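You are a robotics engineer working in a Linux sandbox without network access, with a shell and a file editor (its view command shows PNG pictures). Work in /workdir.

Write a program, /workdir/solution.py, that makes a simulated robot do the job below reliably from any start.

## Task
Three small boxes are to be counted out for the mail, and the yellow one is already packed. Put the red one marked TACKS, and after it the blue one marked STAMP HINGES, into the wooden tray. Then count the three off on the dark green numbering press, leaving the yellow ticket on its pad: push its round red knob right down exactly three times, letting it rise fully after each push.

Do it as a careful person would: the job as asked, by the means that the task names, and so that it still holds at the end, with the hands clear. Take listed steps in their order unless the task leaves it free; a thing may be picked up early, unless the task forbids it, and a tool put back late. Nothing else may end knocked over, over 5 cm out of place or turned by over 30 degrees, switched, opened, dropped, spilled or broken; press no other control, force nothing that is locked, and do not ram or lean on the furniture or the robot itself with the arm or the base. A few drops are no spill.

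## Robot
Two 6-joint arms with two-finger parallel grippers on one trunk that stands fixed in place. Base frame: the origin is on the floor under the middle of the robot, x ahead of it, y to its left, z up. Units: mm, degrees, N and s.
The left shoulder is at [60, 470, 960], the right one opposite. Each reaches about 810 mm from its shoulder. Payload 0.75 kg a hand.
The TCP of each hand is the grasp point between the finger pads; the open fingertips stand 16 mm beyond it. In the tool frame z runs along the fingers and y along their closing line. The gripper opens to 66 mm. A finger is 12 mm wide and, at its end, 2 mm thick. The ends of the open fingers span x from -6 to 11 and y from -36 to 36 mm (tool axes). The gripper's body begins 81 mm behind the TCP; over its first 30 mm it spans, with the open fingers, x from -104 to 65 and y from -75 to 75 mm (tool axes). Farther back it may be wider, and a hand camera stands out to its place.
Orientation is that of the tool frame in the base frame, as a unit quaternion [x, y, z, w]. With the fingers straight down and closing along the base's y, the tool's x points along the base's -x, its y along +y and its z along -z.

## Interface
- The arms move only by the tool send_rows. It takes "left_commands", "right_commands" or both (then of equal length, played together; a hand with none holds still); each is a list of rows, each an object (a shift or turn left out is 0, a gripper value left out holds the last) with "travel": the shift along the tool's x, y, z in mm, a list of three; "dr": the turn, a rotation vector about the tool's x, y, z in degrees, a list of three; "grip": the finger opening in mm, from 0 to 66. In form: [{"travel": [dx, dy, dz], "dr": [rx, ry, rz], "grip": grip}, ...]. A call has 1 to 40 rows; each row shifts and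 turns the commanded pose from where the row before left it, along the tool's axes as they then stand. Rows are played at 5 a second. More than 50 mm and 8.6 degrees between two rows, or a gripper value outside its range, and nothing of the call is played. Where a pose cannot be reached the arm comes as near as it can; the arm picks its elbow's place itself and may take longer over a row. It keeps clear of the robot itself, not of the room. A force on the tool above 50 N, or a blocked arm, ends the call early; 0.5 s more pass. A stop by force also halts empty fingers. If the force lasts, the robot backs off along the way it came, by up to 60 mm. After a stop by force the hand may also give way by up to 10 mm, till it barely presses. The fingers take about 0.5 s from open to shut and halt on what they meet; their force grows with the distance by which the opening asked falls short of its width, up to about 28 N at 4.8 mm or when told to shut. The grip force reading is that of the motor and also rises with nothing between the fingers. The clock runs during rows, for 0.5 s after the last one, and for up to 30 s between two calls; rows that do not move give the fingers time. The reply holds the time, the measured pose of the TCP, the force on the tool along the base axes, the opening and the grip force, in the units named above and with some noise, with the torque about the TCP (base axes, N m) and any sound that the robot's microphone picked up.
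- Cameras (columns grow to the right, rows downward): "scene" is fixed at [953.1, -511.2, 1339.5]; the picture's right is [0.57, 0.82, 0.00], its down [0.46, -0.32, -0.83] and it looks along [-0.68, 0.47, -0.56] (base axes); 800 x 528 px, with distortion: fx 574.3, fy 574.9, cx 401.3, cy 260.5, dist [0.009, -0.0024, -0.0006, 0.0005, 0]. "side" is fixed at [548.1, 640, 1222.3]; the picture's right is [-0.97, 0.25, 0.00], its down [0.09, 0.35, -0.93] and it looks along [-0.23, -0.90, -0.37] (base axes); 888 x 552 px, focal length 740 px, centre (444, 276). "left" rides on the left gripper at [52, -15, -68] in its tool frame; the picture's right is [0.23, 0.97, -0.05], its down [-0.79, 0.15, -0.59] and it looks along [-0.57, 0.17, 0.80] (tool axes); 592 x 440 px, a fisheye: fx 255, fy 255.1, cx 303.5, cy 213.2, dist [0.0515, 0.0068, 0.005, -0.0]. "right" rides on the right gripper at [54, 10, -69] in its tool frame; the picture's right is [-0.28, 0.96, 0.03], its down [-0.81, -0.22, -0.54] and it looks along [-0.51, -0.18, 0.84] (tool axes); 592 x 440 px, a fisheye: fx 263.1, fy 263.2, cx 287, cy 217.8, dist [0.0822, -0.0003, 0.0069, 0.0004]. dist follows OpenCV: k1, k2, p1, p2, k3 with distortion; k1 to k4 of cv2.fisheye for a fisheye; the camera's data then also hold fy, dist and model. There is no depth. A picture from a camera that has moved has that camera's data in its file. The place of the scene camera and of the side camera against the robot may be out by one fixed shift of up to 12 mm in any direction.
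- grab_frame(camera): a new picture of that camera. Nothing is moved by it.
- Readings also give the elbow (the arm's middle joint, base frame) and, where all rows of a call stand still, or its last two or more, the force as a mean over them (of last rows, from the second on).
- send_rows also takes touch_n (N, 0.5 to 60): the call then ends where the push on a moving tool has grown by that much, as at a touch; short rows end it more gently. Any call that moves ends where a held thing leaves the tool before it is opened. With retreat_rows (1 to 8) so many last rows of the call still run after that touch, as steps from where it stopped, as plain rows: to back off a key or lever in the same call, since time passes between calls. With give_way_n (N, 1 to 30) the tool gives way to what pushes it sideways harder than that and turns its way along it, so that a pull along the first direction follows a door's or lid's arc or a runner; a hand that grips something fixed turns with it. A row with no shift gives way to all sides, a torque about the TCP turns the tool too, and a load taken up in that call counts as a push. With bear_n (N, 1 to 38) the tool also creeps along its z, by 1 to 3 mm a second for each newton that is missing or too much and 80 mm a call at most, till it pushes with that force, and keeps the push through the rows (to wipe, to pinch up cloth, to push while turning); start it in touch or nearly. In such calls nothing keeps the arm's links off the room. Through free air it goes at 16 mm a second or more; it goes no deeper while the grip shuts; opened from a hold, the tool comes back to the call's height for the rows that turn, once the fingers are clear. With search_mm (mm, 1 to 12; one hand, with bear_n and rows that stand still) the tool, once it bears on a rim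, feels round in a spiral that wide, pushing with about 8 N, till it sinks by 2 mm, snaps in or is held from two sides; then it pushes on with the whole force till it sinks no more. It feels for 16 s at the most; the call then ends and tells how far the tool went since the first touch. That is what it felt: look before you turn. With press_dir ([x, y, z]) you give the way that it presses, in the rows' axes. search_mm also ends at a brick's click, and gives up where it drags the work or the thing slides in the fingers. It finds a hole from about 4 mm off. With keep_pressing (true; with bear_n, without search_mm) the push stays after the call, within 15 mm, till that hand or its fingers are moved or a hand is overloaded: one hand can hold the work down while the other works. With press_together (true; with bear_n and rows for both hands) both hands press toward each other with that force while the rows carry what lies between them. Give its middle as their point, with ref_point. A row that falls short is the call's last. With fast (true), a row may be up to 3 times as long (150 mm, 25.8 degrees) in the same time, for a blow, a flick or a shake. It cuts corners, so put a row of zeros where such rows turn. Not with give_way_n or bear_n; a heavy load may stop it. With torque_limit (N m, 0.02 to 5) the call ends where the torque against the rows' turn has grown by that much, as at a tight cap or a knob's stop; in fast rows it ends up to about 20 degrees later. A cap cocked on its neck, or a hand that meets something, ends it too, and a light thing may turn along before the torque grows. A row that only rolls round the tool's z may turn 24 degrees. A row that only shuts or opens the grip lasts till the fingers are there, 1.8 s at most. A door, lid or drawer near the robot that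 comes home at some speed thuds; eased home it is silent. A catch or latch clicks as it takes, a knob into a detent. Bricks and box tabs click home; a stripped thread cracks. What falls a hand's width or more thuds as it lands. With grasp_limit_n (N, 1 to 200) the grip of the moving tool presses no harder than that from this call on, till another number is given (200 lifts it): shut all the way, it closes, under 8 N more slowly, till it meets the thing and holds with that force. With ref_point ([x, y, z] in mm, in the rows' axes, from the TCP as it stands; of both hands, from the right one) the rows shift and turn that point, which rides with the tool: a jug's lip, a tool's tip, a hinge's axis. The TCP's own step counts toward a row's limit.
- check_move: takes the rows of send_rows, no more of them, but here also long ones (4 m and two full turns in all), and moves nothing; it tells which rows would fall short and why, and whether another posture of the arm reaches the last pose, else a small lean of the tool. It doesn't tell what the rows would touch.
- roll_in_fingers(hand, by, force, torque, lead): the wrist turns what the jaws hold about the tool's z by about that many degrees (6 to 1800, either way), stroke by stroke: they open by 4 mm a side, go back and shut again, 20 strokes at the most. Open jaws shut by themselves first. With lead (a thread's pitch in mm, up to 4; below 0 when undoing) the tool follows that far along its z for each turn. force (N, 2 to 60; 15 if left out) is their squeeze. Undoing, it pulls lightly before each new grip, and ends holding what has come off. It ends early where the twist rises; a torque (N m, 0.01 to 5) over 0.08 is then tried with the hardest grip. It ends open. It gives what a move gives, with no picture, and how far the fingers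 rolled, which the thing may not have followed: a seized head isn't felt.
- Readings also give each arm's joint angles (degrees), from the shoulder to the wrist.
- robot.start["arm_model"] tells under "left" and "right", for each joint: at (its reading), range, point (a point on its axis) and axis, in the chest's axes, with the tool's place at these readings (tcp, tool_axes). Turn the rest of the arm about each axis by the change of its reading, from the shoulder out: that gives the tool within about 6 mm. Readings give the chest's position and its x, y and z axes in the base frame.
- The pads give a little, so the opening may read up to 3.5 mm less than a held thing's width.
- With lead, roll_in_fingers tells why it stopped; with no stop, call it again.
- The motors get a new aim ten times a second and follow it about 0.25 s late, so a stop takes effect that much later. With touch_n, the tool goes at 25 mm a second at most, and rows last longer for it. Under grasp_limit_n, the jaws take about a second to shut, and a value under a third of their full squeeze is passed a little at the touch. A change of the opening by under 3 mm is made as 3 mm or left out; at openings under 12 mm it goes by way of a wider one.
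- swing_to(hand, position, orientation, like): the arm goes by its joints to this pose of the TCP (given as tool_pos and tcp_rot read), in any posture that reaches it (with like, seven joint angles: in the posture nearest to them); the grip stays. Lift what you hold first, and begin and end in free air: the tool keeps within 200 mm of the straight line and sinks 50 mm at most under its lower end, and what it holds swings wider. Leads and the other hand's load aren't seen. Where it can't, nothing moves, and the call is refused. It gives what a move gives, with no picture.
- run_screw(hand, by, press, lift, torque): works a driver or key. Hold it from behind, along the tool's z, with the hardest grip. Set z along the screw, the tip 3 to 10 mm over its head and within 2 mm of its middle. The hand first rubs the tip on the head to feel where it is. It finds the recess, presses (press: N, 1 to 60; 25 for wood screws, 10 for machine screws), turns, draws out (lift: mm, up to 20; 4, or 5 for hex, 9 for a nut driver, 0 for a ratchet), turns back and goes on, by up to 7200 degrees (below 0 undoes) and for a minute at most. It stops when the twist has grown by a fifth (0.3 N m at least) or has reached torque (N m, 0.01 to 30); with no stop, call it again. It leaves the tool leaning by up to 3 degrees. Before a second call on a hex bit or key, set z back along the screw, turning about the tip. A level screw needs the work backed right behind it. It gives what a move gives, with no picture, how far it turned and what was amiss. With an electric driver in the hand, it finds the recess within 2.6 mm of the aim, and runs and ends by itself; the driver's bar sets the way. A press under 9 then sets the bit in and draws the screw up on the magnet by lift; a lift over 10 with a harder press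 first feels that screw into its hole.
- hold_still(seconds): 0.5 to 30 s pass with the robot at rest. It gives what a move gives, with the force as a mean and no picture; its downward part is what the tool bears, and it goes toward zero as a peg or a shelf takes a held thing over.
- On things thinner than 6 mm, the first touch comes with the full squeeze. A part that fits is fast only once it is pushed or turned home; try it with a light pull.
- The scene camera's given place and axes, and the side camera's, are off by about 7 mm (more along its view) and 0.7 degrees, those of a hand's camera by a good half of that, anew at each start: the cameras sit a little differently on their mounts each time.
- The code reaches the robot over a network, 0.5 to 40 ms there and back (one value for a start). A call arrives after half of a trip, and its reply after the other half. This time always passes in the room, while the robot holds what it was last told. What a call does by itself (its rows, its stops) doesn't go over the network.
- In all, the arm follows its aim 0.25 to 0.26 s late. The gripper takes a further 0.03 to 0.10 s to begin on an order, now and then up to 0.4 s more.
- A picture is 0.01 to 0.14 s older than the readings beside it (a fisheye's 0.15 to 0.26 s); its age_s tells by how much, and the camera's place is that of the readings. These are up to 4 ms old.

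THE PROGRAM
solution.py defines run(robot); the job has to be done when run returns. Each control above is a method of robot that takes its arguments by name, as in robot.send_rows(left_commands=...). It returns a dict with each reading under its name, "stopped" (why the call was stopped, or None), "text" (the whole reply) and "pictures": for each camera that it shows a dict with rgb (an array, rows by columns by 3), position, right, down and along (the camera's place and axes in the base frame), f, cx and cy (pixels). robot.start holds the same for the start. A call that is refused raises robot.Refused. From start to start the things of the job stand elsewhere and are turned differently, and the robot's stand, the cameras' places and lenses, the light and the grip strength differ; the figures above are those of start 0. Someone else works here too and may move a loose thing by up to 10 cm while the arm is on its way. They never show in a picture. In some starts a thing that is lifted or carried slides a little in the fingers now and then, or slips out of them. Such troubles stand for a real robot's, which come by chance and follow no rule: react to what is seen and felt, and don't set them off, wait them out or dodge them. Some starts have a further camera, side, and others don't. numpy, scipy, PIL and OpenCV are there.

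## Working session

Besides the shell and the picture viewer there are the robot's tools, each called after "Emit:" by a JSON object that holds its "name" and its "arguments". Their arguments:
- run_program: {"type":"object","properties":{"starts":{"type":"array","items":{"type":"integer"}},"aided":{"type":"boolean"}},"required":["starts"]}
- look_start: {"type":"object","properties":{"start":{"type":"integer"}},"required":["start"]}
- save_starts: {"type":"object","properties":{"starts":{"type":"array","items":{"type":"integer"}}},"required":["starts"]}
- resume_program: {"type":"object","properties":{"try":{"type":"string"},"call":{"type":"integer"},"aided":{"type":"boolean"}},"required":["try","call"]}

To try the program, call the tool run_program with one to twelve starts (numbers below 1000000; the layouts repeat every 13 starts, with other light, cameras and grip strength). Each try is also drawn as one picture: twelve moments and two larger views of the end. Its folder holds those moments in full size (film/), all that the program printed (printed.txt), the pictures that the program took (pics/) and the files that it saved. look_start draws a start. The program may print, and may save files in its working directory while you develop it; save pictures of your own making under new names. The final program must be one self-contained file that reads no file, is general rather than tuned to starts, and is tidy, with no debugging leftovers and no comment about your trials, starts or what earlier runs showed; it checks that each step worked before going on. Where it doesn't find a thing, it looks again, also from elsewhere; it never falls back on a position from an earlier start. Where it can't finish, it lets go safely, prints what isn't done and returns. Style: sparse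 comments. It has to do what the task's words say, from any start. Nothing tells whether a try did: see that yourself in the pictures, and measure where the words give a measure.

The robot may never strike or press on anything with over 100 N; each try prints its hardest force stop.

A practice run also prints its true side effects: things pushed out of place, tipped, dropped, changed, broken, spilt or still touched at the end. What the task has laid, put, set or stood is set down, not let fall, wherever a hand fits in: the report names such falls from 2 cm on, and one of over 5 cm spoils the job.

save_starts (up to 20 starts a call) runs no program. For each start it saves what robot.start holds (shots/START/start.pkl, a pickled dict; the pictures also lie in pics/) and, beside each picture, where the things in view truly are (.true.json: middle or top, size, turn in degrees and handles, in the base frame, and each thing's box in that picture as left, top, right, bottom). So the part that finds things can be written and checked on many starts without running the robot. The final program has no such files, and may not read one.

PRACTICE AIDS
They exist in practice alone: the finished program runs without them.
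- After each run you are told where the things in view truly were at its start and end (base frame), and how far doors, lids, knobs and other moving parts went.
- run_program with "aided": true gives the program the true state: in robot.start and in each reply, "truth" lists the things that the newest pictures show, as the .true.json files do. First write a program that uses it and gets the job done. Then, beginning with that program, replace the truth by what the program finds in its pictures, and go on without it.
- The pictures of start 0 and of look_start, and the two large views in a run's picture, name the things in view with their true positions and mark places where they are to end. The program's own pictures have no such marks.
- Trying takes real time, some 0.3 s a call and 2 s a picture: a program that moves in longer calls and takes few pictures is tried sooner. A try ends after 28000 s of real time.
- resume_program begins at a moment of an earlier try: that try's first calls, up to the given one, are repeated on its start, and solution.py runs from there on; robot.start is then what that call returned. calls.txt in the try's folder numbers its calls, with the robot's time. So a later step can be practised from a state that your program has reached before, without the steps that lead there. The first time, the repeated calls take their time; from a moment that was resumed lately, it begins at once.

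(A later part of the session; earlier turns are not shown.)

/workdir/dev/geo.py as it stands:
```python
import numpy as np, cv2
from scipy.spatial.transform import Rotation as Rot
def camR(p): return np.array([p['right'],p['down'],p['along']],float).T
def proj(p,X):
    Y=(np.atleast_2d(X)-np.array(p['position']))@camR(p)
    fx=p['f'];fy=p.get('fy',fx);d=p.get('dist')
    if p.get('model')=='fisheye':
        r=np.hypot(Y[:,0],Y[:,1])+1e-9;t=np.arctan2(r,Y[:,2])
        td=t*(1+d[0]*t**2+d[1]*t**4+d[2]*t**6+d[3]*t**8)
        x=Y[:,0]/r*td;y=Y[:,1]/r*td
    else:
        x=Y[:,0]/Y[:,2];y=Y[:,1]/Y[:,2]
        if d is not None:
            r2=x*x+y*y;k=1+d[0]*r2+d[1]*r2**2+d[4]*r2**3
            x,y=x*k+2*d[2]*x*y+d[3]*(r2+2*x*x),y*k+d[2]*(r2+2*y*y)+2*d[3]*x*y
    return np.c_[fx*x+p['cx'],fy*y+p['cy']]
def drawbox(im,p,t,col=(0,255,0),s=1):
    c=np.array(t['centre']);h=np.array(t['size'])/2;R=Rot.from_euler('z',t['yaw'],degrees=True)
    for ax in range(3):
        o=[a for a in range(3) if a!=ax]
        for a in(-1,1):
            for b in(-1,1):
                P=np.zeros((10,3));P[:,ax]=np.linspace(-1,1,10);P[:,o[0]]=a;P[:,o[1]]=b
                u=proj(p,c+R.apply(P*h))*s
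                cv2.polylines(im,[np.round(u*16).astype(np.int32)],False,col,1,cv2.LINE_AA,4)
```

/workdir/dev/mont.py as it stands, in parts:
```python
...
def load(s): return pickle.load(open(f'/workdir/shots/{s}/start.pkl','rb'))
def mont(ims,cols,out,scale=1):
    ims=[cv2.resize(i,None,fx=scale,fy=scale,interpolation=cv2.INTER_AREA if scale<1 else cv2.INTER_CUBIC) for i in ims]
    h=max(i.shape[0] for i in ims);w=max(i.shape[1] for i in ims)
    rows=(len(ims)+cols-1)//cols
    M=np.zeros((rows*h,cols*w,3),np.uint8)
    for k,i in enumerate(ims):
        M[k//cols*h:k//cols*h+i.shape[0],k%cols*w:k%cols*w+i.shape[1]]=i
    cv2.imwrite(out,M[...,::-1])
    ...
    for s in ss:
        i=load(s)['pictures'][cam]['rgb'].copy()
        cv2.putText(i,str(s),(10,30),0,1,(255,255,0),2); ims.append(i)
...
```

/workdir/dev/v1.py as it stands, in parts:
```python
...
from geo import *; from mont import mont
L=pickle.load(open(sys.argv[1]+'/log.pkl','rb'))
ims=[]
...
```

View /workdir/view/m.png

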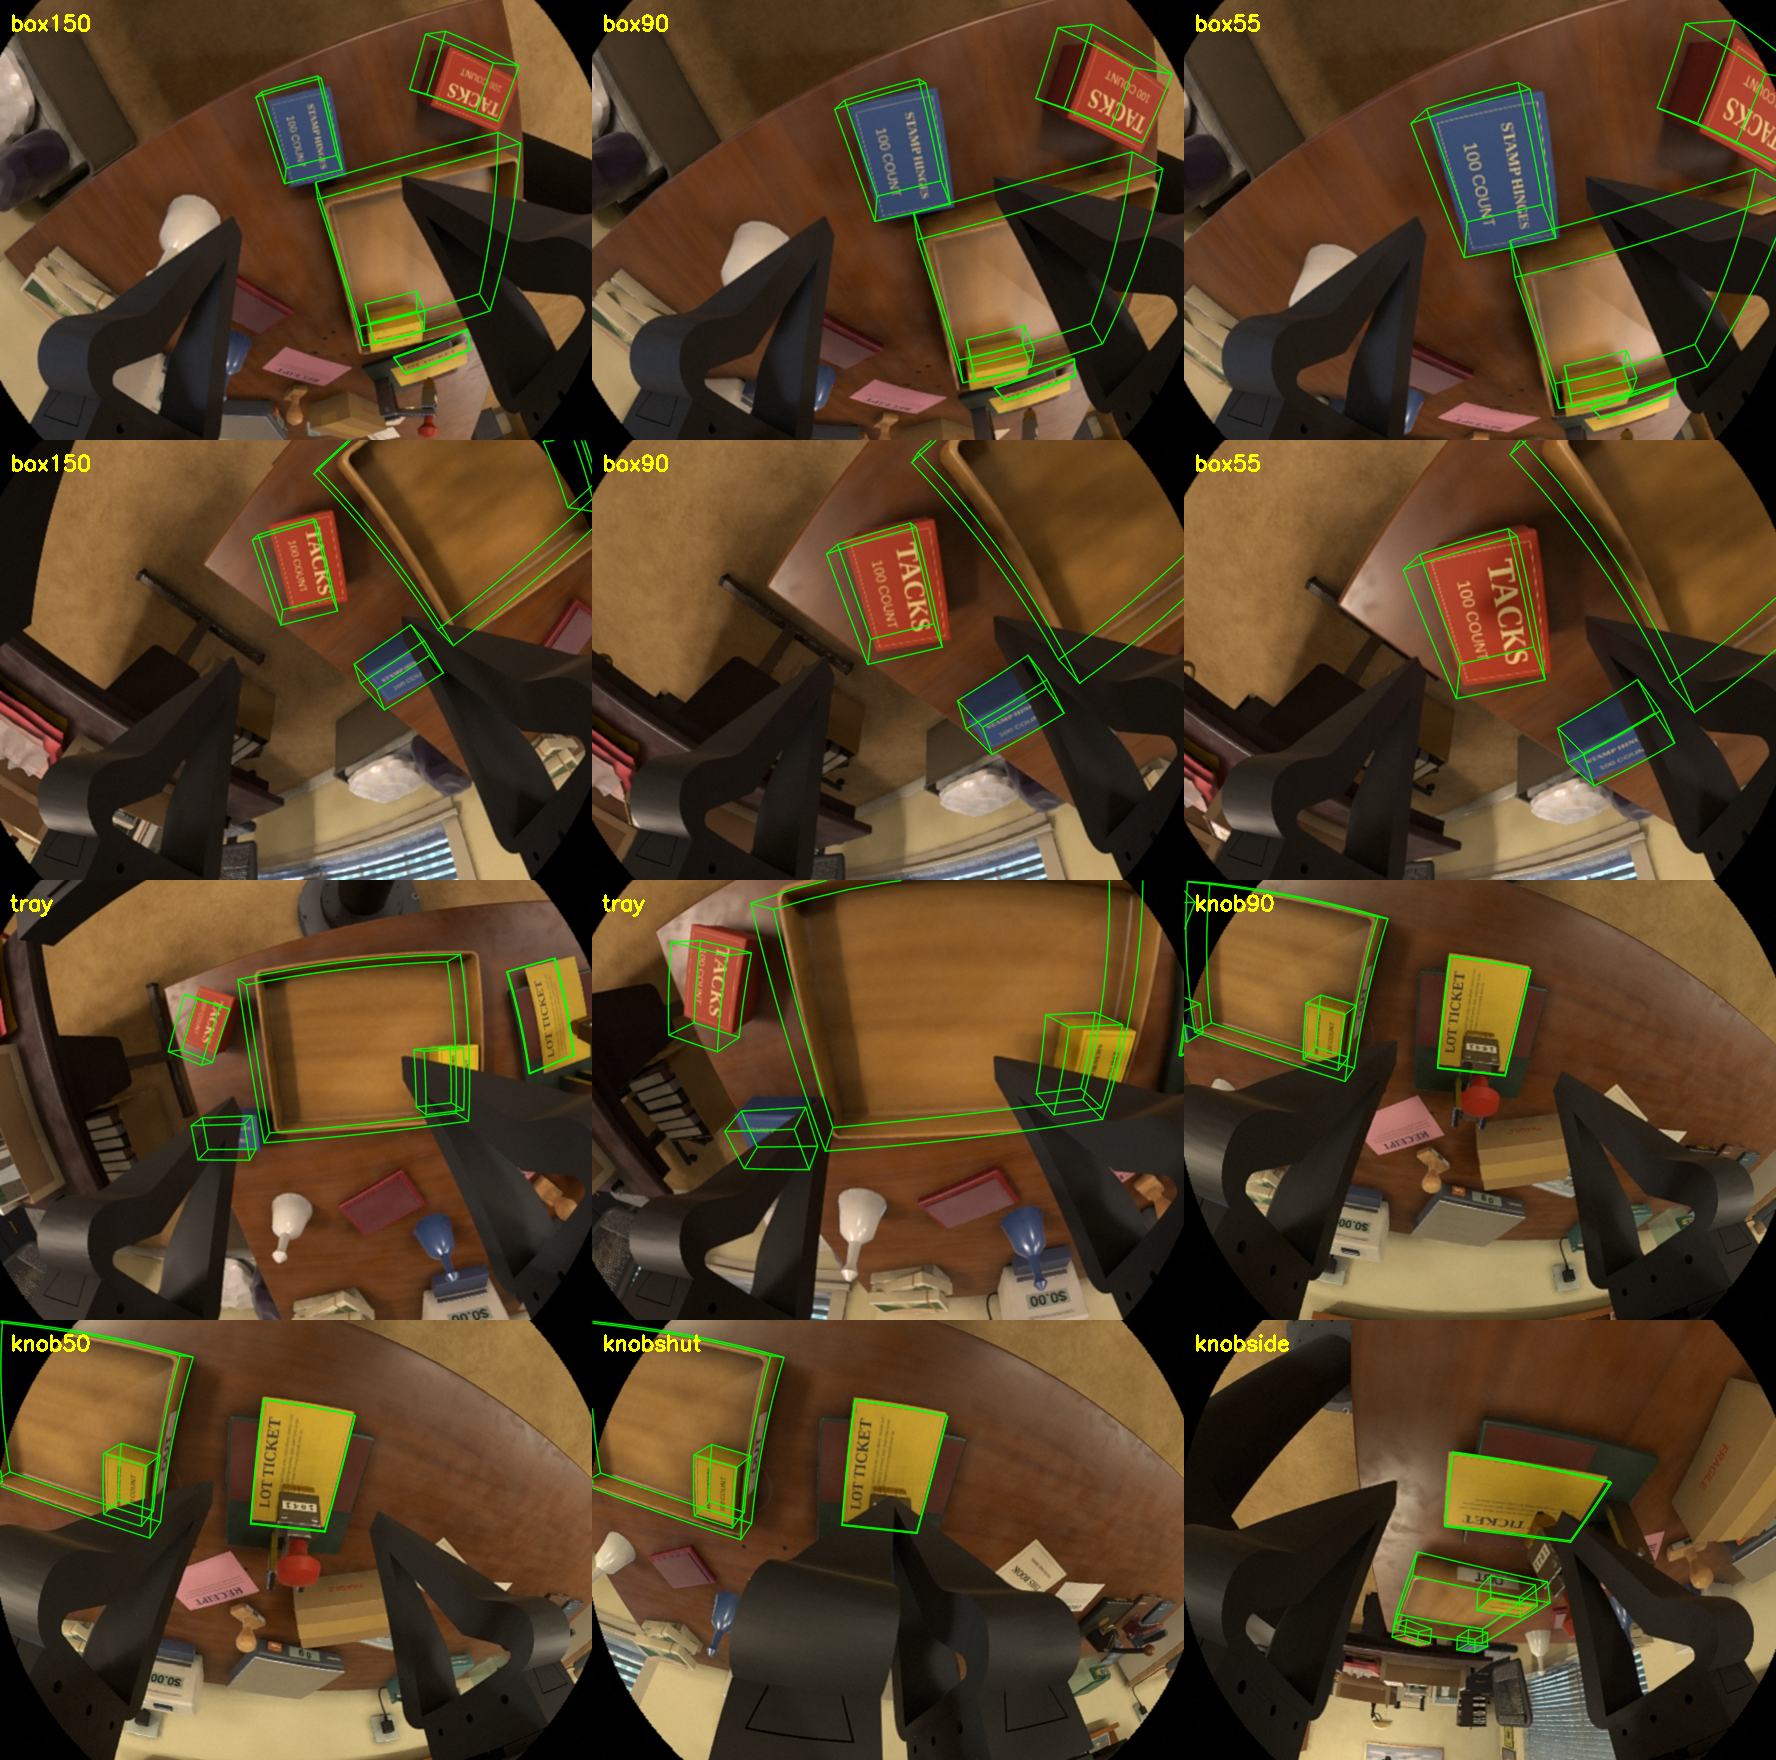

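```bash
cd /workdir; cat > dev/v2.py <<'E'
import pickle,sys,json
from geo import *; from mont import mont,load
C=[]
for s in range(20):
    d=load(s)
    k=[t for t in json.load(open(f'/workdir/shots/{s}/pics/000_scene.true.json'))['things'] if 'knob' in t['name']][0]
    for c in('scene','side'):
        p=d['pictures'][c]
        X=np.array(k['handles'][0])-[0,0,45]
        u=proj(p,X)[0]; sc=p['f']/np.linalg.norm(X-p['position'])
        if not(50<u[0]<p['rgb'].shape[1]-50 and 50<u[1]<p['rgb'].shape[0]-50): continue
        z=400/(200*sc)
        im=cv2.warpAffine(p['rgb'],np.array([[z,0,200-z*u[0]],[0,z,200-z*u[1]]]),(400,400),flags=cv2.INTER_CUBIC)
        cv2.putText(im,f'{s}{c} {sc:.2f}',(5,20),0,.6,(255,255,255),1)
        C.append((sc,im))
C.sort(key=lambda x:-x[0])
mont([c[1] for c in C[:12]],4,'/workdir/view/m.png')
E
python3 dev/v2.py
```

```text
(no output)
```

View /workdir/view/m.png

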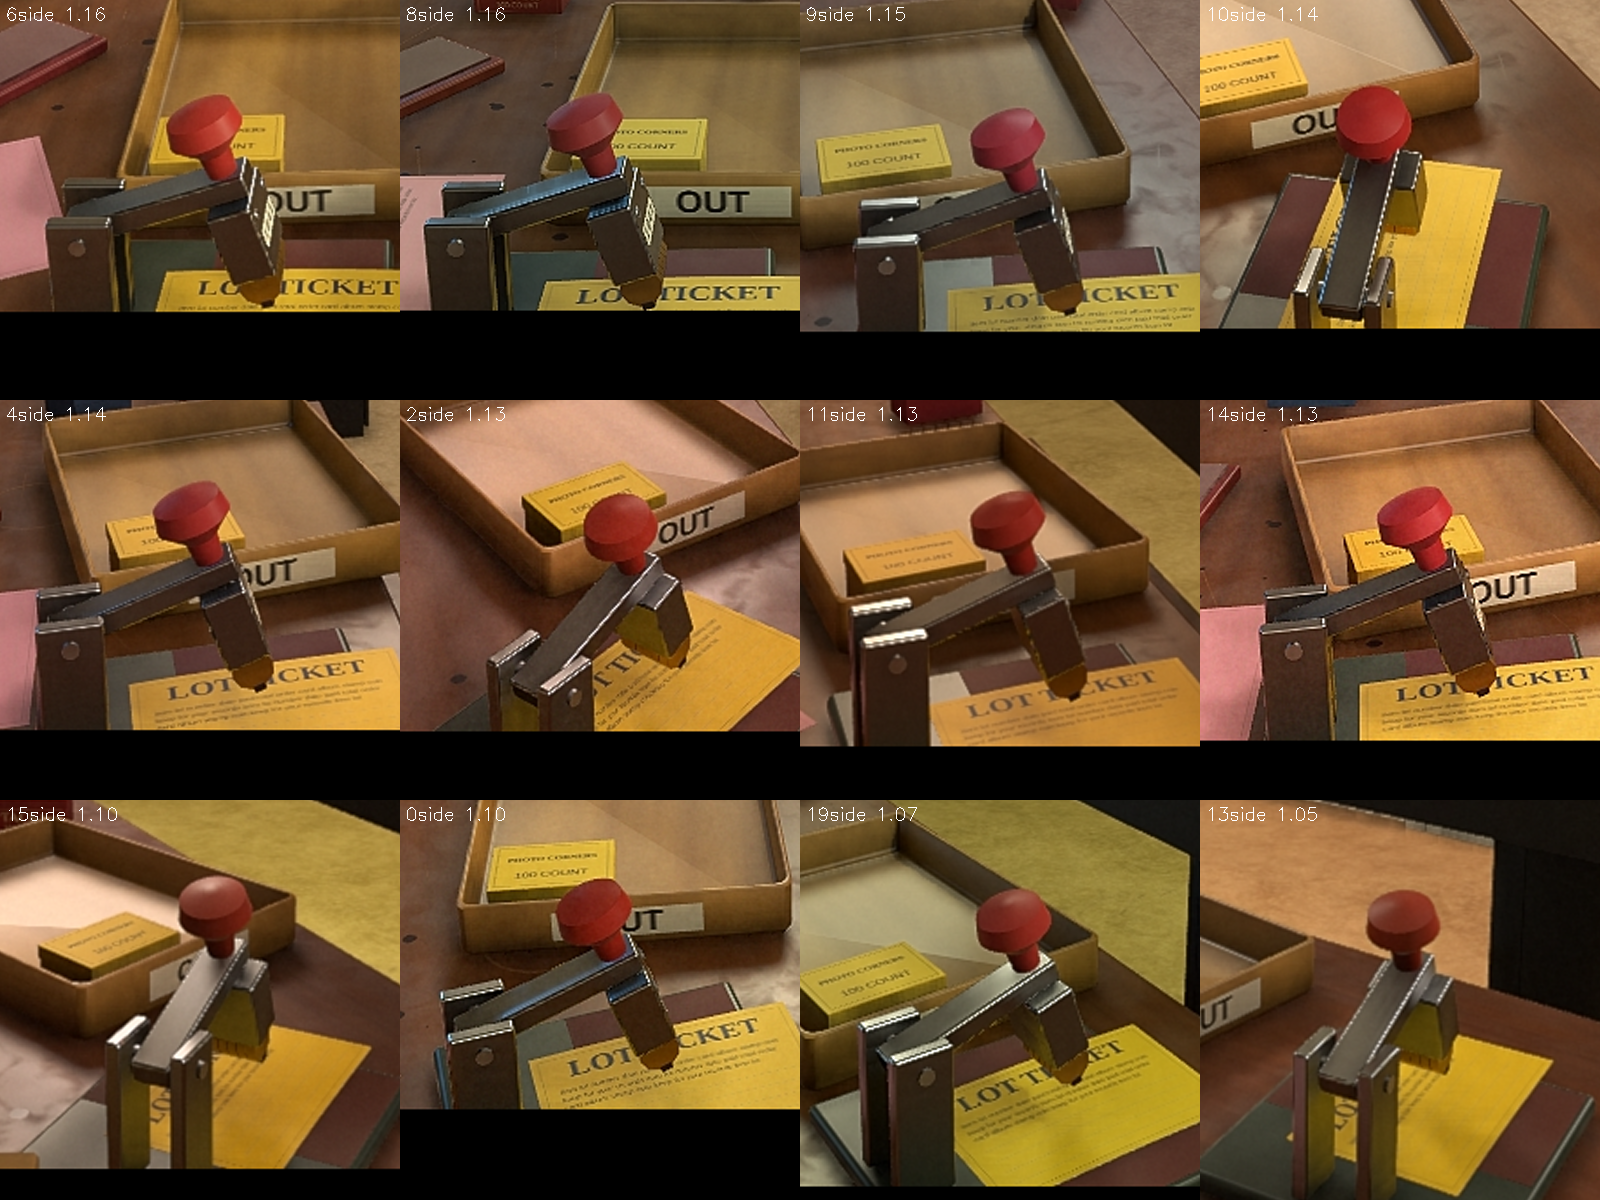

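```bash
cd /workdir; cat > dev/exphead.py <<'E'
import numpy as np, pickle, time
from scipy.spatial.transform import Rotation as Rot
LOG=[]
SH={'left':np.array([60,470,960.]),'right':np.array([60,-470,960.])}
def down(yaw,pitch=0,roll=0):
    return Rot.from_euler('z',yaw,degrees=True)*Rot.from_euler('x',roll,degrees=True)*Rot.from_euler('y',180-pitch,degrees=True)
class X:
    def __init__(s,robot):
        s.robot=robot; s.r=robot.start; s.cmd={h:s.pose(h) for h in SH}
    def pose(s,h):
        r=s.r; return np.array(r[h+'_tool_pos']),Rot.from_quat(r[h+'_tcp_rot'])
    def show(s,h,tag):
        r=s.r; p,R=s.pose(h); k=[t.get('now') for t in r.get('truth',[]) if 'knob' in t['name']]
        extra={k:v for k,v in r.items() if not k.startswith(('left','right','chest')) and k not in('text','time_s','truth','pictures') and v}
        print(tag,'t',r['time_s'],'pos',p,'err',(p-s.cmd[h][0]).round(1),'rerr',np.degrees((R*s.cmd[h][1].inv()).as_rotvec()).round(1),'F',r[h+'_force'],'g',r[h+'_grip_width'],r[h+'_grasp_force'],k,extra)
    def rows(s,h,p,R,grip=None,step=35,still=0):
        p0,R0=s.cmd[h]; p=np.array(p,float)
        rv=(R0.inv()*R).as_rotvec()
        n=int(max(1,np.ceil(np.linalg.norm(p-p0)/step),np.ceil(np.degrees(np.linalg.norm(rv))/8)))
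        rows=[]
        for i in range(n):
            Ri=R0*Rot.from_rotvec(rv*i/n)
            row={'travel':Ri.inv().apply((p-p0)/n).tolist(),'dr':np.degrees(rv/n).tolist()}
            if grip is not None: row['grip']=grip
            rows.append(row)
        return rows+[{'travel':[0,0,0]}]*still
    def move(s,h,p,R,grip=None,step=35,still=0,tag='mv',**k):
        s.r=s.robot.send_rows(**{h+'_commands':s.rows(h,p,R,grip,step,still)},**k); s.cmd[h]=(np.array(p,float),R)
        s.show(h,tag)
    def snap(s,h,tag):
        r=s.robot.grab_frame(camera=h)
        LOG.append({'tag':tag,'cam':h,'pic':dict(r['pictures'][h]),'read':{k:v for k,v in r.items() if k!='pictures'},'last':{k:v for k,v in s.r.items() if k!='pictures'}})
E
cat dev/exphead.py > solution.py; cat >> solution.py <<'E'
def run(robot):
    x=X(robot); T=robot.start['truth']
    knob=[t for t in T if 'knob' in t['name']][0]
    h='left'
    k=np.array(knob['handles'][0]); d=np.array(knob['pivot'])-k; d[2]=0; d/=np.linalg.norm(d)
    rad=k-SH[h]; yaw=np.degrees(np.arctan2(rad[1],rad[0]))
    for lean in range(0,40,2):
        R=down(yaw,lean)
        if np.linalg.norm(k-R.apply([0,0,216])-SH[h])<545: break
    print('lean',lean,'yaw',yaw)
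    tip=R.apply([2,0,16])
    print(robot.check_move(left_commands=x.rows(h,k+[0,0,90]-tip,R)))
    print(robot.check_move(left_commands=x.rows(h,k+[100,0,200]-tip,R)))
    for dz in(90,50,20):
        x.move(h,k+[0,0,dz]-tip,R); x.move(h,*x.cmd[h],tag='still'); x.snap(h,f'knob{dz}')
    x.move(h,*x.cmd[h],grip=0,still=3); x.snap(h,'shut')
    for dz in list(range(8,-60,-4))+list(range(-50,40,10)):
        f=np.clip(-dz/30,0,1)
        x.move(h,k+[0,0,dz]-tip-d*16*f,R,tag=f'dz{dz}')
        if dz in(0,-20,-40,-56): x.snap(h,f'p{dz}'); x.snap('side',f'p{dz}')
        if x.r['stopped']: break
    x.move(h,k+[0,0,60]-tip,R,grip=66); x.snap(h,'after')
    pickle.dump(LOG,open('log.pkl','wb'))
E
```

```text
(no output)
```

Emit:
{"name": "run_program", "arguments": {"starts": [0], "aided": true}}

```text
start 0: the program ran to its end; ended at 29 s after 55 calls; force stops 0; side effects: none; picture: runs/003_start0/film.png
truly, at the start (base frame, mm): supply box middle [392.0, -358.0, 744.0], turned -36.0 degrees; outgoing mail tray top [468.0, -169.0, 730.0], turned 173.0 degrees; supply box middle [540.0, -369.0, 744.0], turned 80.0 degrees; numbering press knob middle [505.0, 105.0, 801.0], turned to -0.0 degrees (shut 0.0, open 18.0); lot ticket middle [476.0, 102.0, 739.0], turned -174.0 degrees; numbering press middle [509.0, 105.0, 769.0], turned -84.0 degrees; supply box middle [525.0, -80.0, 748.0], turned 173.0 degrees; outgoing mail tray middle [468.0, -169.0, 744.0], turned 173.0 degrees
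truly, at the end (base frame, mm): supply box middle [392.0, -358.0, 744.0], turned -36.0 degrees; outgoing mail tray top [468.0, -169.0, 730.0], turned 173.0 degrees; supply box middle [540.0, -369.0, 744.0], turned 80.0 degrees; numbering press knob middle [510.0, 97.0, 801.0], turned to -0.0 degrees (shut 0.0, open 18.0); numbering press middle [514.0, 98.0, 769.0], turned -84.0 degrees; lot ticket middle [480.0, 94.0, 739.0], turned -174.0 degrees; supply box middle [525.0, -80.0, 748.0], turned 173.0 degrees; small parcel middle [676.0, 231.0, 756.0], turned -69.0 degrees; receipt card middle [694.0, 14.0, 727.0], turned -54.0 degrees; void stamp middle [749.0, 88.0, 765.0], turned -134.0 degrees; outgoing mail tray middle [468.0, -169.0, 744.0], turned 173.0 degrees; bookplate card middle [595.0, 392.0, 727.0], turned -114.0 degrees; postal scale tare key middle [820.0, 148.0, 748.0], slid to -0.0 (shut 0.0, open 3.0); china bell middle [777.0, -111.0, 779.0], turned -69.0 degrees; ink pad middle [703.0, -190.0, 733.0], turned -65.0 degrees; desk right top drawer middle [503.0, -106.0, 573.0], slid to 0.0 (shut 0.0, open 360.0)
truly, parts that move: numbering press knob turns from 0 (shut) to 18 (open) degrees: -0 at the start, -0 to 7.3 on the way, -0 at the end; postal scale tare key slides from 0 (shut) to 3 (open) mm: -0 at the start, -0 to -0 on the way, -0 at the end; desk right top drawer slides from 0 (shut) to 360 (open) mm: 0 at the start, 0 to 0 on the way, 0 at the end
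 ] err [ 7.3  0.1 18. ] rerr [-1.6 -1.4  0.3] F [17.0, -10.0, 16.1] g 0.0 20.6 [-0.0] {}
dz-20 t 13.9 pos [514.  106.7 880. ] err [ 9.1  0.5 22. ] rerr [-1.9 -1.9  0.5] F [17.7, -9.1, 17.7] g 0.0 20.0 [0.1] {}
dz-24 t 14.7 pos [512.8 106.7 878.4] err [10.1  0.7 24.4] rerr [-1.9 -2.1  0.5] F [16.5, -8.2, 19.7] g 0.0 19.8 [1.4] {}
dz-28 t 15.4 pos [511.6 106.5 877.4] err [11.   0.7 27.4] rerr [-2.  -2.2  0.5] F [14.3, -6.0, 21.9] g 0.0 20.8 [2.4] {}
dz-32 t 16.1 pos [510.9 106.1 876.2] err [11.3  0.4 30.2] rerr [-2.1 -2.4  0.5] F [12.0, -5.3, 23.1] g 0.0 20.0 [3.3] {}
dz-36 t 16.9 pos [510.  104.7 874.8] err [10.4 -1.  32.8] rerr [-2.3 -2.6  0.5] F [10.9, -4.5, 24.8] g 0.0 20.2 [4.6] {}
dz-40 t 17.6 pos [509.5 103.7 873.3] err [ 9.9 -2.  35.3] rerr [-2.5 -2.9  0.4] F [10.2, -5.8, 25.4] g 0.0 20.4 [5.9] {}
dz-44 t 18.4 pos [510.5 102.9 873.4] err [10.9 -2.8 39.4] rerr [-2.7 -3.2  0.4] F [7.1, -2.5, 26.9] g 0.0 20.6 [5.9] {}
dz-48 t 19.2 pos [510.8 102.  873.1] err [11.2 -3.7 43.1] rerr [-2.9 -3.4  0.4] F [4.2, 1.1, 28.1] g 0.0 20.4 [6.1] {}
dz-52 t 19.9 pos [511.9 100.5 873. ] err [12.3 -5.2 47. ] rerr [-3.3 -3.7  0.3] F [1.2, 0.8, 29.7] g 0.0 20.2 [6.1] {}
dz-56 t 20.6 pos [512.3  99.3 872.4] err [12.7 -6.4 50.4] rerr [-3.5 -4.   0.2] F [0.7, 2.3, 30.3] g 0.0 20.3 [6.7] {}
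dz-50 t 21.4 pos [512.1  99.3 872.4] err [12.5 -6.4 44.4] rerr [-3.5 -4.   0.2] F [-2.6, 4.4, 23.1] g 0.0 20.5 [6.8] {}
dz-40 t 22.1 pos [509.7 100.1 871.8] err [10.1 -5.6 33.8] rerr [-3.2 -3.4  0.2] F [-9.3, 10.0, 15.1] g 0.0 20.5 [7.3] {}
dz-30 t 22.9 pos [507.2 101.8 872.4] err [ 7.6 -3.9 24.4] rerr [-2.5 -2.5  0.2] F [-5.7, 7.2, 11.2] g 0.0 20.3 [6.2] {}
dz-20 t 23.7 pos [509.1 103.4 879.4] err [ 4.2 -2.8 21.4] rerr [-2.  -1.9  0.4] F [-14.3, 11.5, 8.9] g 0.0 19.9 [-0.0] {}
dz-10 t 24.5 pos [508.6 103.6 879.1] err [-1.6 -3.1 11.1] rerr [-1.2 -0.7  0.1] F [-17.9, 14.4, 2.2] g 0.0 20.8 [-0.0] {}
dz0 t 25.2 pos [512.  105.4 881.6] err [-3.5 -1.8  3.6] rerr [-0.7  0.1  0.2] F [-21.2, 15.5, -0.9] g 0.0 20.1 [-0.0] {}
dz10 t 26.0 pos [512.1 106.5 885.1] err [-3.4 -0.7 -2.9] rerr [-0.3  0.6  0.1] F [-16.6, 11.6, -3.1] g 0.0 19.7 [-0.0] {}
dz20 t 26.8 pos [511.8 108.  889.1] err [-3.7  0.8 -8.9] rerr [-0.   1.   0.1] F [-13.2, 9.9, -6.1] g 0.0 20.4 [-0.0] {}
dz30 t 27.5 pos [511.3 108.2 893.6] err [ -4.2   1.  -14.4] rerr [0.4 1.4 0.1] F [-8.4, 6.4, -7.5] g 0.0 20.2 [-0.0] {}
mv t 28.7 pos [512.5 107.5 916.9] err [ -3.    0.3 -21.1] rerr [0.6 2.1 0. ] F [-4.2, 2.6, -10.5] g 65.9 0.0 [-0.0] {}
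```

```bash
cd /workdir; d=$(ls -d runs/* | tail -1); head -30 $d/printed.txt | cut -c1-900
```

```text
lean 14 yaw -38.53728338443005
{'stopped': None, 'text': 'every row is in reach', 'every row is in reach': '', 'truth': [{'name': 'supply box', 'centre': [392.0, -358.0, 744.0], 'size': [75.0, 50.0, 35.0], 'yaw': -36.0, 'tilt': 0, 'foot_top_z': [726.0, 761.0]}, {'name': 'outgoing mail tray', 'top': [468.0, -169.0, 730.0], 'size': [188.0, 248.0], 'yaw': 173.0}, {'name': 'supply box', 'centre': [540.0, -369.0, 744.0], 'size': [75.0, 50.0, 35.0], 'yaw': 80.0, 'tilt': 0, 'foot_top_z': [726.0, 761.0]}, {'name': 'numbering press knob', 'centre': [505.0, 105.0, 801.0], 'handles': [[517.0, 106.0, 862.0]], 'moves': 'turns', 'axis': [0.1, -0.99, 0.0], 'pivot': [571.0, 111.0, 801.0], 'now': -0.0, 'shut_open': [0.0, 18.0]}, {'name': 'lot ticket', 'centre': [476.0, 102.0, 739.0], 'size': [140.0, 90.0, 2.0], 'yaw': -174.0, 'tilt': 0, 'foot_top_z': [738.0, 740.0]}, {'name': 'numbering press', 'centre': [509.0, 105.0, 769.0], 'size':
{'stopped': None, 'text': 'left hand would fall short: row 4, 5, 6, 7, 9, 10 (row 4: the arm is stretched; short by 31.0 mm and 4.0 degrees; no clear posture reaches the last pose from here)', 'left hand would fall short': 'row 4, 5, 6, 7, 9, 10 (row 4: the arm is stretched; short by 31.0 mm and 4.0 degrees; no clear posture reaches the last pose from here)', 'truth': [{'name': 'supply box', 'centre': [392.0, -358.0, 744.0], 'size': [75.0, 50.0, 35.0], 'yaw': -36.0, 'tilt': 0, 'foot_top_z': [726.0, 761.0]}, {'name': 'outgoing mail tray', 'top': [468.0, -169.0, 730.0], 'size': [188.0, 248.0], 'yaw': 173.0}, {'name': 'supply box', 'centre': [540.0, -369.0, 744.0], 'size': [75.0, 50.0, 35.0], 'yaw': 80.0, 'tilt': 0, 'foot_top_z': [726.0, 761.0]}, {'name':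 'numbering press knob', 'centre': [505.0, 105.0, 801.0], 'handles': [[517.0, 106.0, 862.0]], 'moves': 'turns', 'axis': [0.1, -0.99, 0.0],
mv t 2.2 pos [510.9 107.6 972.4] err [-4.6  0.4  4.4] rerr [-0.2  0.5  0.3] F [-20.2, 16.1, -4.2] g 65.9 0.0 [-0.0] {}
still t 3.0 pos [512.3 107.1 972.1] err [-3.2 -0.1  4.1] rerr [-0.5  0.4  0.1] F [-23.0, 16.8, -5.7] g 65.9 0.0 [-0.0] {}
mv t 3.9 pos [515.  105.3 937.6] err [-0.5 -1.9  9.6] rerr [-0.9 -0.3  0.1] F [4.9, -4.6, 5.9] g 65.9 0.1 [-0.0] {}
still t 4.6 pos [515.  105.3 936.9] err [-0.5 -1.9  8.9] rerr [-0.9 -0.3  0.1] F [4.1, -3.4, 7.0] g 65.9 0.1 [-0.0] {}
mv t 5.4 pos [515.2 105.2 907.3] err [-0.3 -2.   9.3] rerr [-1.  -0.4  0.1] F [4.5, -3.1, 6.5] g 65.9 0.1 [-0.0] {}
still t 6.1 pos [515.3 105.2 906.4] err [-0.2 -2.   8.4] rerr [-1.  -0.4  0.1] F [5.4, -3.9, 6.5] g 65.9 0.0 [-0.0] {}
mv t 7.9 pos [515.3 105.3 906.4] err [-0.2 -1.9  8.4] rerr [-1.  -0.4  0.1] F [3.6, -2.9, 6.7] g 0.0 20.0 [-0.0] {}
dz8 t 8.7 pos [515.4 105.3 895.3] err [-0.1 -1.9  9.3] rerr [-0.9 -0.3  0.2] F [4.6, -3.9, 6.4] g 0.0 20.3 [-0.0] {}
dz4 t 9.4 pos [515.8 104.9 891.2] err [ 0.3 -2.3  9.2] rerr [-0.9 -0.3  0.2] F [3.7, -2.0, 5.6] g 0.0 20.5 [-0.0] {}
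dz0 t 10.1 pos [515.8 105.1 887.4] err [ 0.3 -2.1  9.4] rerr [-1.  -0.4  0.2] F [4.8, -4.8, 6.5] g 0.0 20.1 [-0.0] {}
dz-4 t 10.9 pos [515.3 105.7 882.7] err [ 1.9 -1.3  8.7] rerr [-1.  -0.4  0.2] F [4.8, -3.8, 7.2] g 0.0 20.2 [-0.0] {}
dz-8 t 11.7 pos [514.5 106.1 880. ] err [ 3.3 -0.7 10. ] rerr [-1.  -0.5  0.2] F [14.5, -11.6, 13.5] g 0.0 20.9 [-0.0] {}
dz-12 t 12.4 pos [514.4 106.3 880. ] err [ 5.3 -0.3 14. ] rerr [-1.3 -0.9  0.2] F [15.7, -10.2, 14.9] g 0.0 20.4 [-0.0] {}
dz-16 t 13.2 pos [514.3 106.5 880. ] err [ 7.3  0.1 18. ] rerr [-1.6 -1.4  0.3] F [17.0, -10.0, 16.1] g 0.0 20.6 [-0.0] {}
dz-20 t 13.9 pos [514.  106.7 880. ] err [ 9.1  0.5 22. ] rerr [-1.9 -1.9  0.5] F [17.7, -9.1, 17.7] g 0.0 20.0 [0.1] {}
dz-24 t 14.7 pos [512.8 106.7 878.4] err [10.1  0.7 24.4] rerr [-1.9 -2.1  0.5] F [16.5, -8.2, 19.7] g 0.0 19.8 [1.4] {}
dz-28 t 15.4 pos [511.6 106.5 877.4] err [11.   0.7 27.4] rerr [-2.  -2.2  0.5] F [14.3, -6.0, 21.9] g 0.0 20.8 [2.4] {}
dz-32 t 16.1 pos [510.9 106.1 876.2] err [11.3  0.4 30.2] rerr [-2.1 -2.4  0.5] F [12.0, -5.3, 23.1] g 0.0 20.0 [3.3] {}
dz-36 t 16.9 pos [510.  104.7 874.8] err [10.4 -1.  32.8] rerr [-2.3 -2.6  0.5] F [10.9, -4.5, 24.8] g 0.0 20.2 [4.6] {}
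dz-40 t 17.6 pos [509.5 103.7 873.3] err [ 9.9 -2.  35.3] rerr [-2.5 -2.9  0.4] F [10.2, -5.8, 25.4] g 0.0 20.4 [5.9] {}
dz-44 t 18.4 pos [510.5 102.9 873.4] err [10.9 -2.8 39.4] rerr [-2.7 -3.2  0.4] F [7.1, -2.5, 26.9] g 0.0 20.6 [5.9] {}
dz-48 t 19.2 pos [510.8 102.  873.1] err [11.2 -3.7 43.1] rerr [-2.9 -3.4  0.4] F [4.2, 1.1, 28.1] g 0.0 20.4 [6.1] {}
dz-52 t 19.9 pos [511.9 100.5 873. ] err [12.3 -5.2 47. ] rerr [-3.3 -3.7  0.3] F [1.2, 0.8, 29.7] g 0.0 20.2 [6.1] {}
dz-56 t 20.6 pos [512.3  99.3 872.4] err [12.7 -6.4 50.4] rerr [-3.5 -4.   0.2] F [0.7, 2.3, 30.3] g 0.0 20.3 [6.7] {}
dz-50 t 21.4 pos [512.1  99.3 872.4] err [12.5 -6.4 44.4] rerr [-3.5 -4.   0.2] F [-2.6, 4.4, 23.1] g 0.0 20.5 [6.8] {}
dz-40 t 22.1 pos [509.7 100.1 871.8] err [10.1 -5.6 33.8] rerr [-3.2 -3.4  0.2] F [-9.3, 10.0, 15.1] g 0.0 20.5 [7.3] {}
dz-30 t 22.9 pos [507.2 101.8 872.4] err [ 7.6 -3.9 24.4] rerr [-2.5 -2.5  0.2] F [-5.7, 7.2, 11.2] g 0.0 20.3 [6.2] {}
```

```bash
cd /workdir; cat > dev/v3.py <<'E'
import pickle,sys
from geo import *; from mont import mont
L=pickle.load(open(sys.argv[1]+'/log.pkl','rb'))
ims=[]
for e in L:
    if 'pic' not in e: continue
    p=e['pic']; T=e['read']['truth']
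    k=[t for t in T if 'knob' in t['name']]
    print(e['tag'],e['cam'],[(t['centre'],t['yaw'],t['tilt']) for t in T if t['name']=='numbering press'],[(t['handles'],t['now']) for t in k])
    if e['cam'] in('scene','side'):
        X=np.array(e['last']['left_tool_pos'])-[0,0,30]
        u=proj(p,X)[0]; z=3
        im=cv2.warpAffine(p['rgb'],np.array([[z,0,200-z*u[0]],[0,z,200-z*u[1]]]),(400,400),flags=cv2.INTER_CUBIC)
    else: im=p['rgb'][:400,100:500].copy()
    cv2.putText(im,e['tag'],(10,30),0,.7,(255,255,0),2); ims.append(im)
sel=[int(x) for x in sys.argv[2:]] or range(len(ims))
mont([ims[i] for i in sel],4,'/workdir/view/m.png')
E
python3 dev/v3.py runs/003_start0 0 1 2 3 4 6 8 10 5 7 9 11
```

```text
knob90 left [([509.0, 105.0, 769.0], -84.0, 0)] [([[517.0, 106.0, 862.0]], -0.0)]
knob50 left [([509.0, 105.0, 769.0], -84.0, 0)] [([[517.0, 106.0, 862.0]], -0.0)]
knob20 left [([509.0, 105.0, 769.0], -84.0, 0)] [([[517.0, 106.0, 862.0]], -0.0)]
shut left [([509.0, 105.0, 769.0], -84.0, 0)] [([[517.0, 106.0, 862.0]], -0.0)]
p0 left [([509.0, 105.0, 769.0], -84.0, 0)] [([[517.0, 106.0, 862.0]], -0.0)]
p0 side [([509.0, 105.0, 769.0], -84.0, 0)] [([[517.0, 106.0, 862.0]], -0.0)]
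p-20 left [([509.0, 105.0, 769.0], -84.0, 0)] [([[517.0, 106.0, 862.0]], 0.1)]
p-20 side [([509.0, 105.0, 769.0], -84.0, 0)] [([[517.0, 106.0, 862.0]], 0.1)]
p-40 left [([510.0, 102.0, 769.0], -84.0, 0)] [([[513.0, 103.0, 856.0]], 5.9)]
p-40 side [([510.0, 102.0, 769.0], -84.0, 0)] [([[513.0, 103.0, 856.0]], 5.9)]
p-56 left [([514.0, 98.0, 769.0], -84.0, 0)] [([[516.0, 98.0, 855.0]], 6.7)]
p-56 side [([514.0, 98.0, 769.0], -84.0, 0)] [([[516.0, 98.0, 855.0]], 6.7)]
p-40 left [([514.0, 98.0, 769.0], -84.0, 0)] [([[515.0, 98.0, 855.0]], 7.3)]
p-40 side [([514.0, 98.0, 769.0], -84.0, 0)] [([[515.0, 98.0, 855.0]], 7.2)]
p-20 left [([514.0, 98.0, 769.0], -84.0, 0)] [([[522.0, 99.0, 862.0]], -0.0)]
p-20 side [([514.0, 98.0, 769.0], -84.0, 0)] [([[522.0, 99.0, 862.0]], -0.0)]
p0 left [([514.0, 98.0, 769.0], -84.0, 0)] [([[522.0, 99.0, 862.0]], -0.0)]
p0 side [([514.0, 98.0, 769.0], -84.0, 0)] [([[522.0, 99.0, 862.0]], -0.0)]
after left [([514.0, 98.0, 769.0], -84.0, 0)] [([[522.0, 99.0, 862.0]], -0.0)]
```

View /workdir/view/m.png

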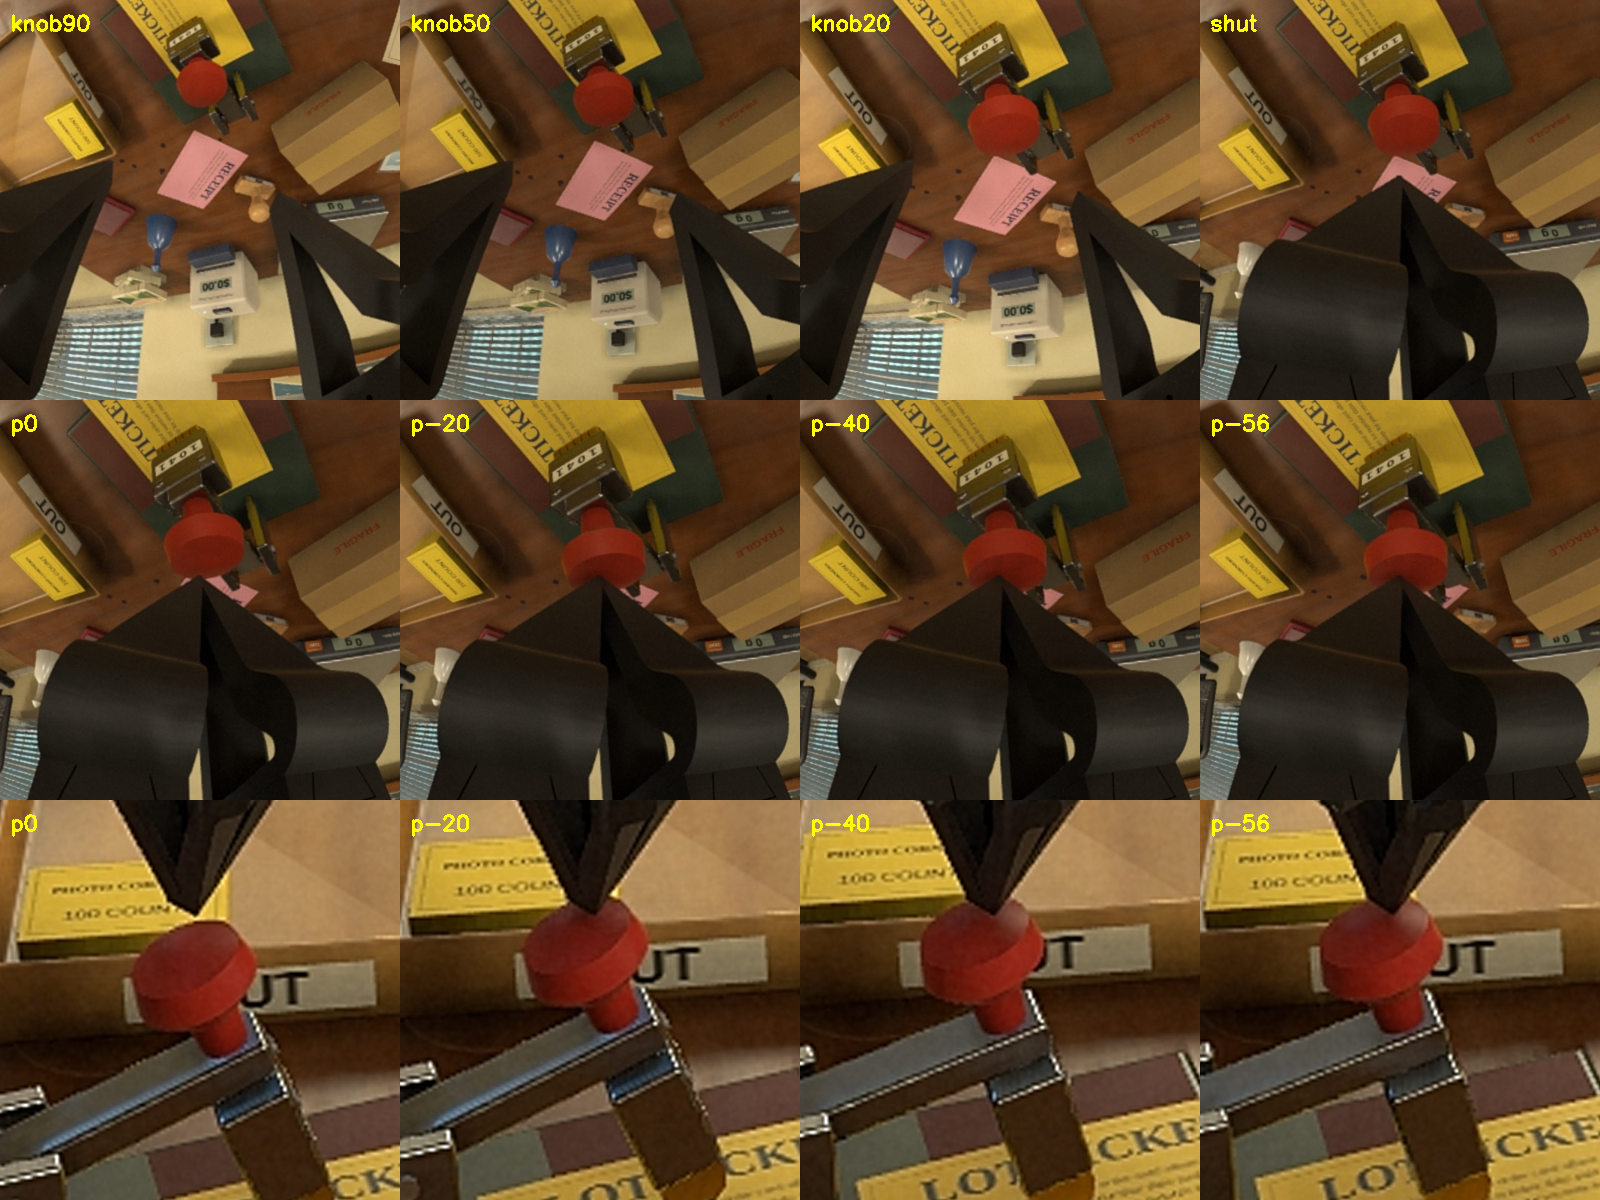

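```bash
cd /workdir; python3 - <<'E'
s=open('dev/exphead.py').read()
s=s.replace("        s.show(h,tag)\n    def snap","        s.show(h,tag); LOG.append({'tag':tag,'h':h,'cmd':(np.array(p,float),R.as_quat()),'read':{k:v for k,v in s.r.items() if k!='pictures'}})\n    def snap")
s=s.replace("s.robot=robot;","LOG.append({'tag':'start','read':{k:v for k,v in robot.start.items() if k!='pictures'}}); s.robot=robot;")
s=s.replace("k=[t.get('now') for t in r.get('truth',[]) if 'knob' in t['name']]","k=[(t.get('now'),t['pivot']) for t in r.get('truth',[]) if 'knob' in t['name']]")
open('dev/exphead.py','w').write(s)
E
cat dev/exphead.py > solution.py; cat >> solution.py <<'E'
def run(robot):
    x=X(robot); T=robot.start['truth']
    knob=[t for t in T if 'knob' in t['name']][0]
    h='left'
    k=np.array(knob['handles'][0]); d=np.array(knob['pivot'])-k; d[2]=0; d/=np.linalg.norm(d)
    rad=k-SH[h]; yaw=np.degrees(np.arctan2(rad[1],rad[0]))
    for lean in range(0,40,2):
        R=down(yaw,lean)
        if np.linalg.norm(k-R.apply([0,0,216])-SH[h])<545: break
    print('lean',lean,'yaw',yaw)
    tip=R.apply([2,0,16])
    def tipnow():
        p,Q=x.pose(h); return p+Q.apply([2,0,16])
    x.move(h,k+[0,0,70]-tip,R,grip=0)
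    x.move(h,k+[0,0,20]-tip,R)
    c=k.copy()
    for i in range(24):
        t=tipnow(); s=np.clip(k[2]+2-t[2],0,21)
        want=k-d*(np.sqrt(81.5**2-(61-s)**2)-54)
        c[:2]+=0.7*(want-t)[:2]
        x.move(h,c-tip,R,tag=f'i{i} {(t-want).round(1)}')
        c[2]-=4
        if x.r['stopped']: break
    for i in range(10):
        t=tipnow(); s=np.clip(k[2]+2-t[2],0,21)
        want=k-d*(np.sqrt(81.5**2-(61-s)**2)-54)
        c[:2]+=0.7*(want-t)[:2]; c[2]+=12
        x.move(h,c-tip,R,tag=f'u{i} {(t-want).round(1)}')
    x.move(h,k+[0,0,80]-tip,R,grip=66)
    pickle.dump(LOG,open('log.pkl','wb'))
    print('\n'*2000)
E
```

```text
(no output)
```

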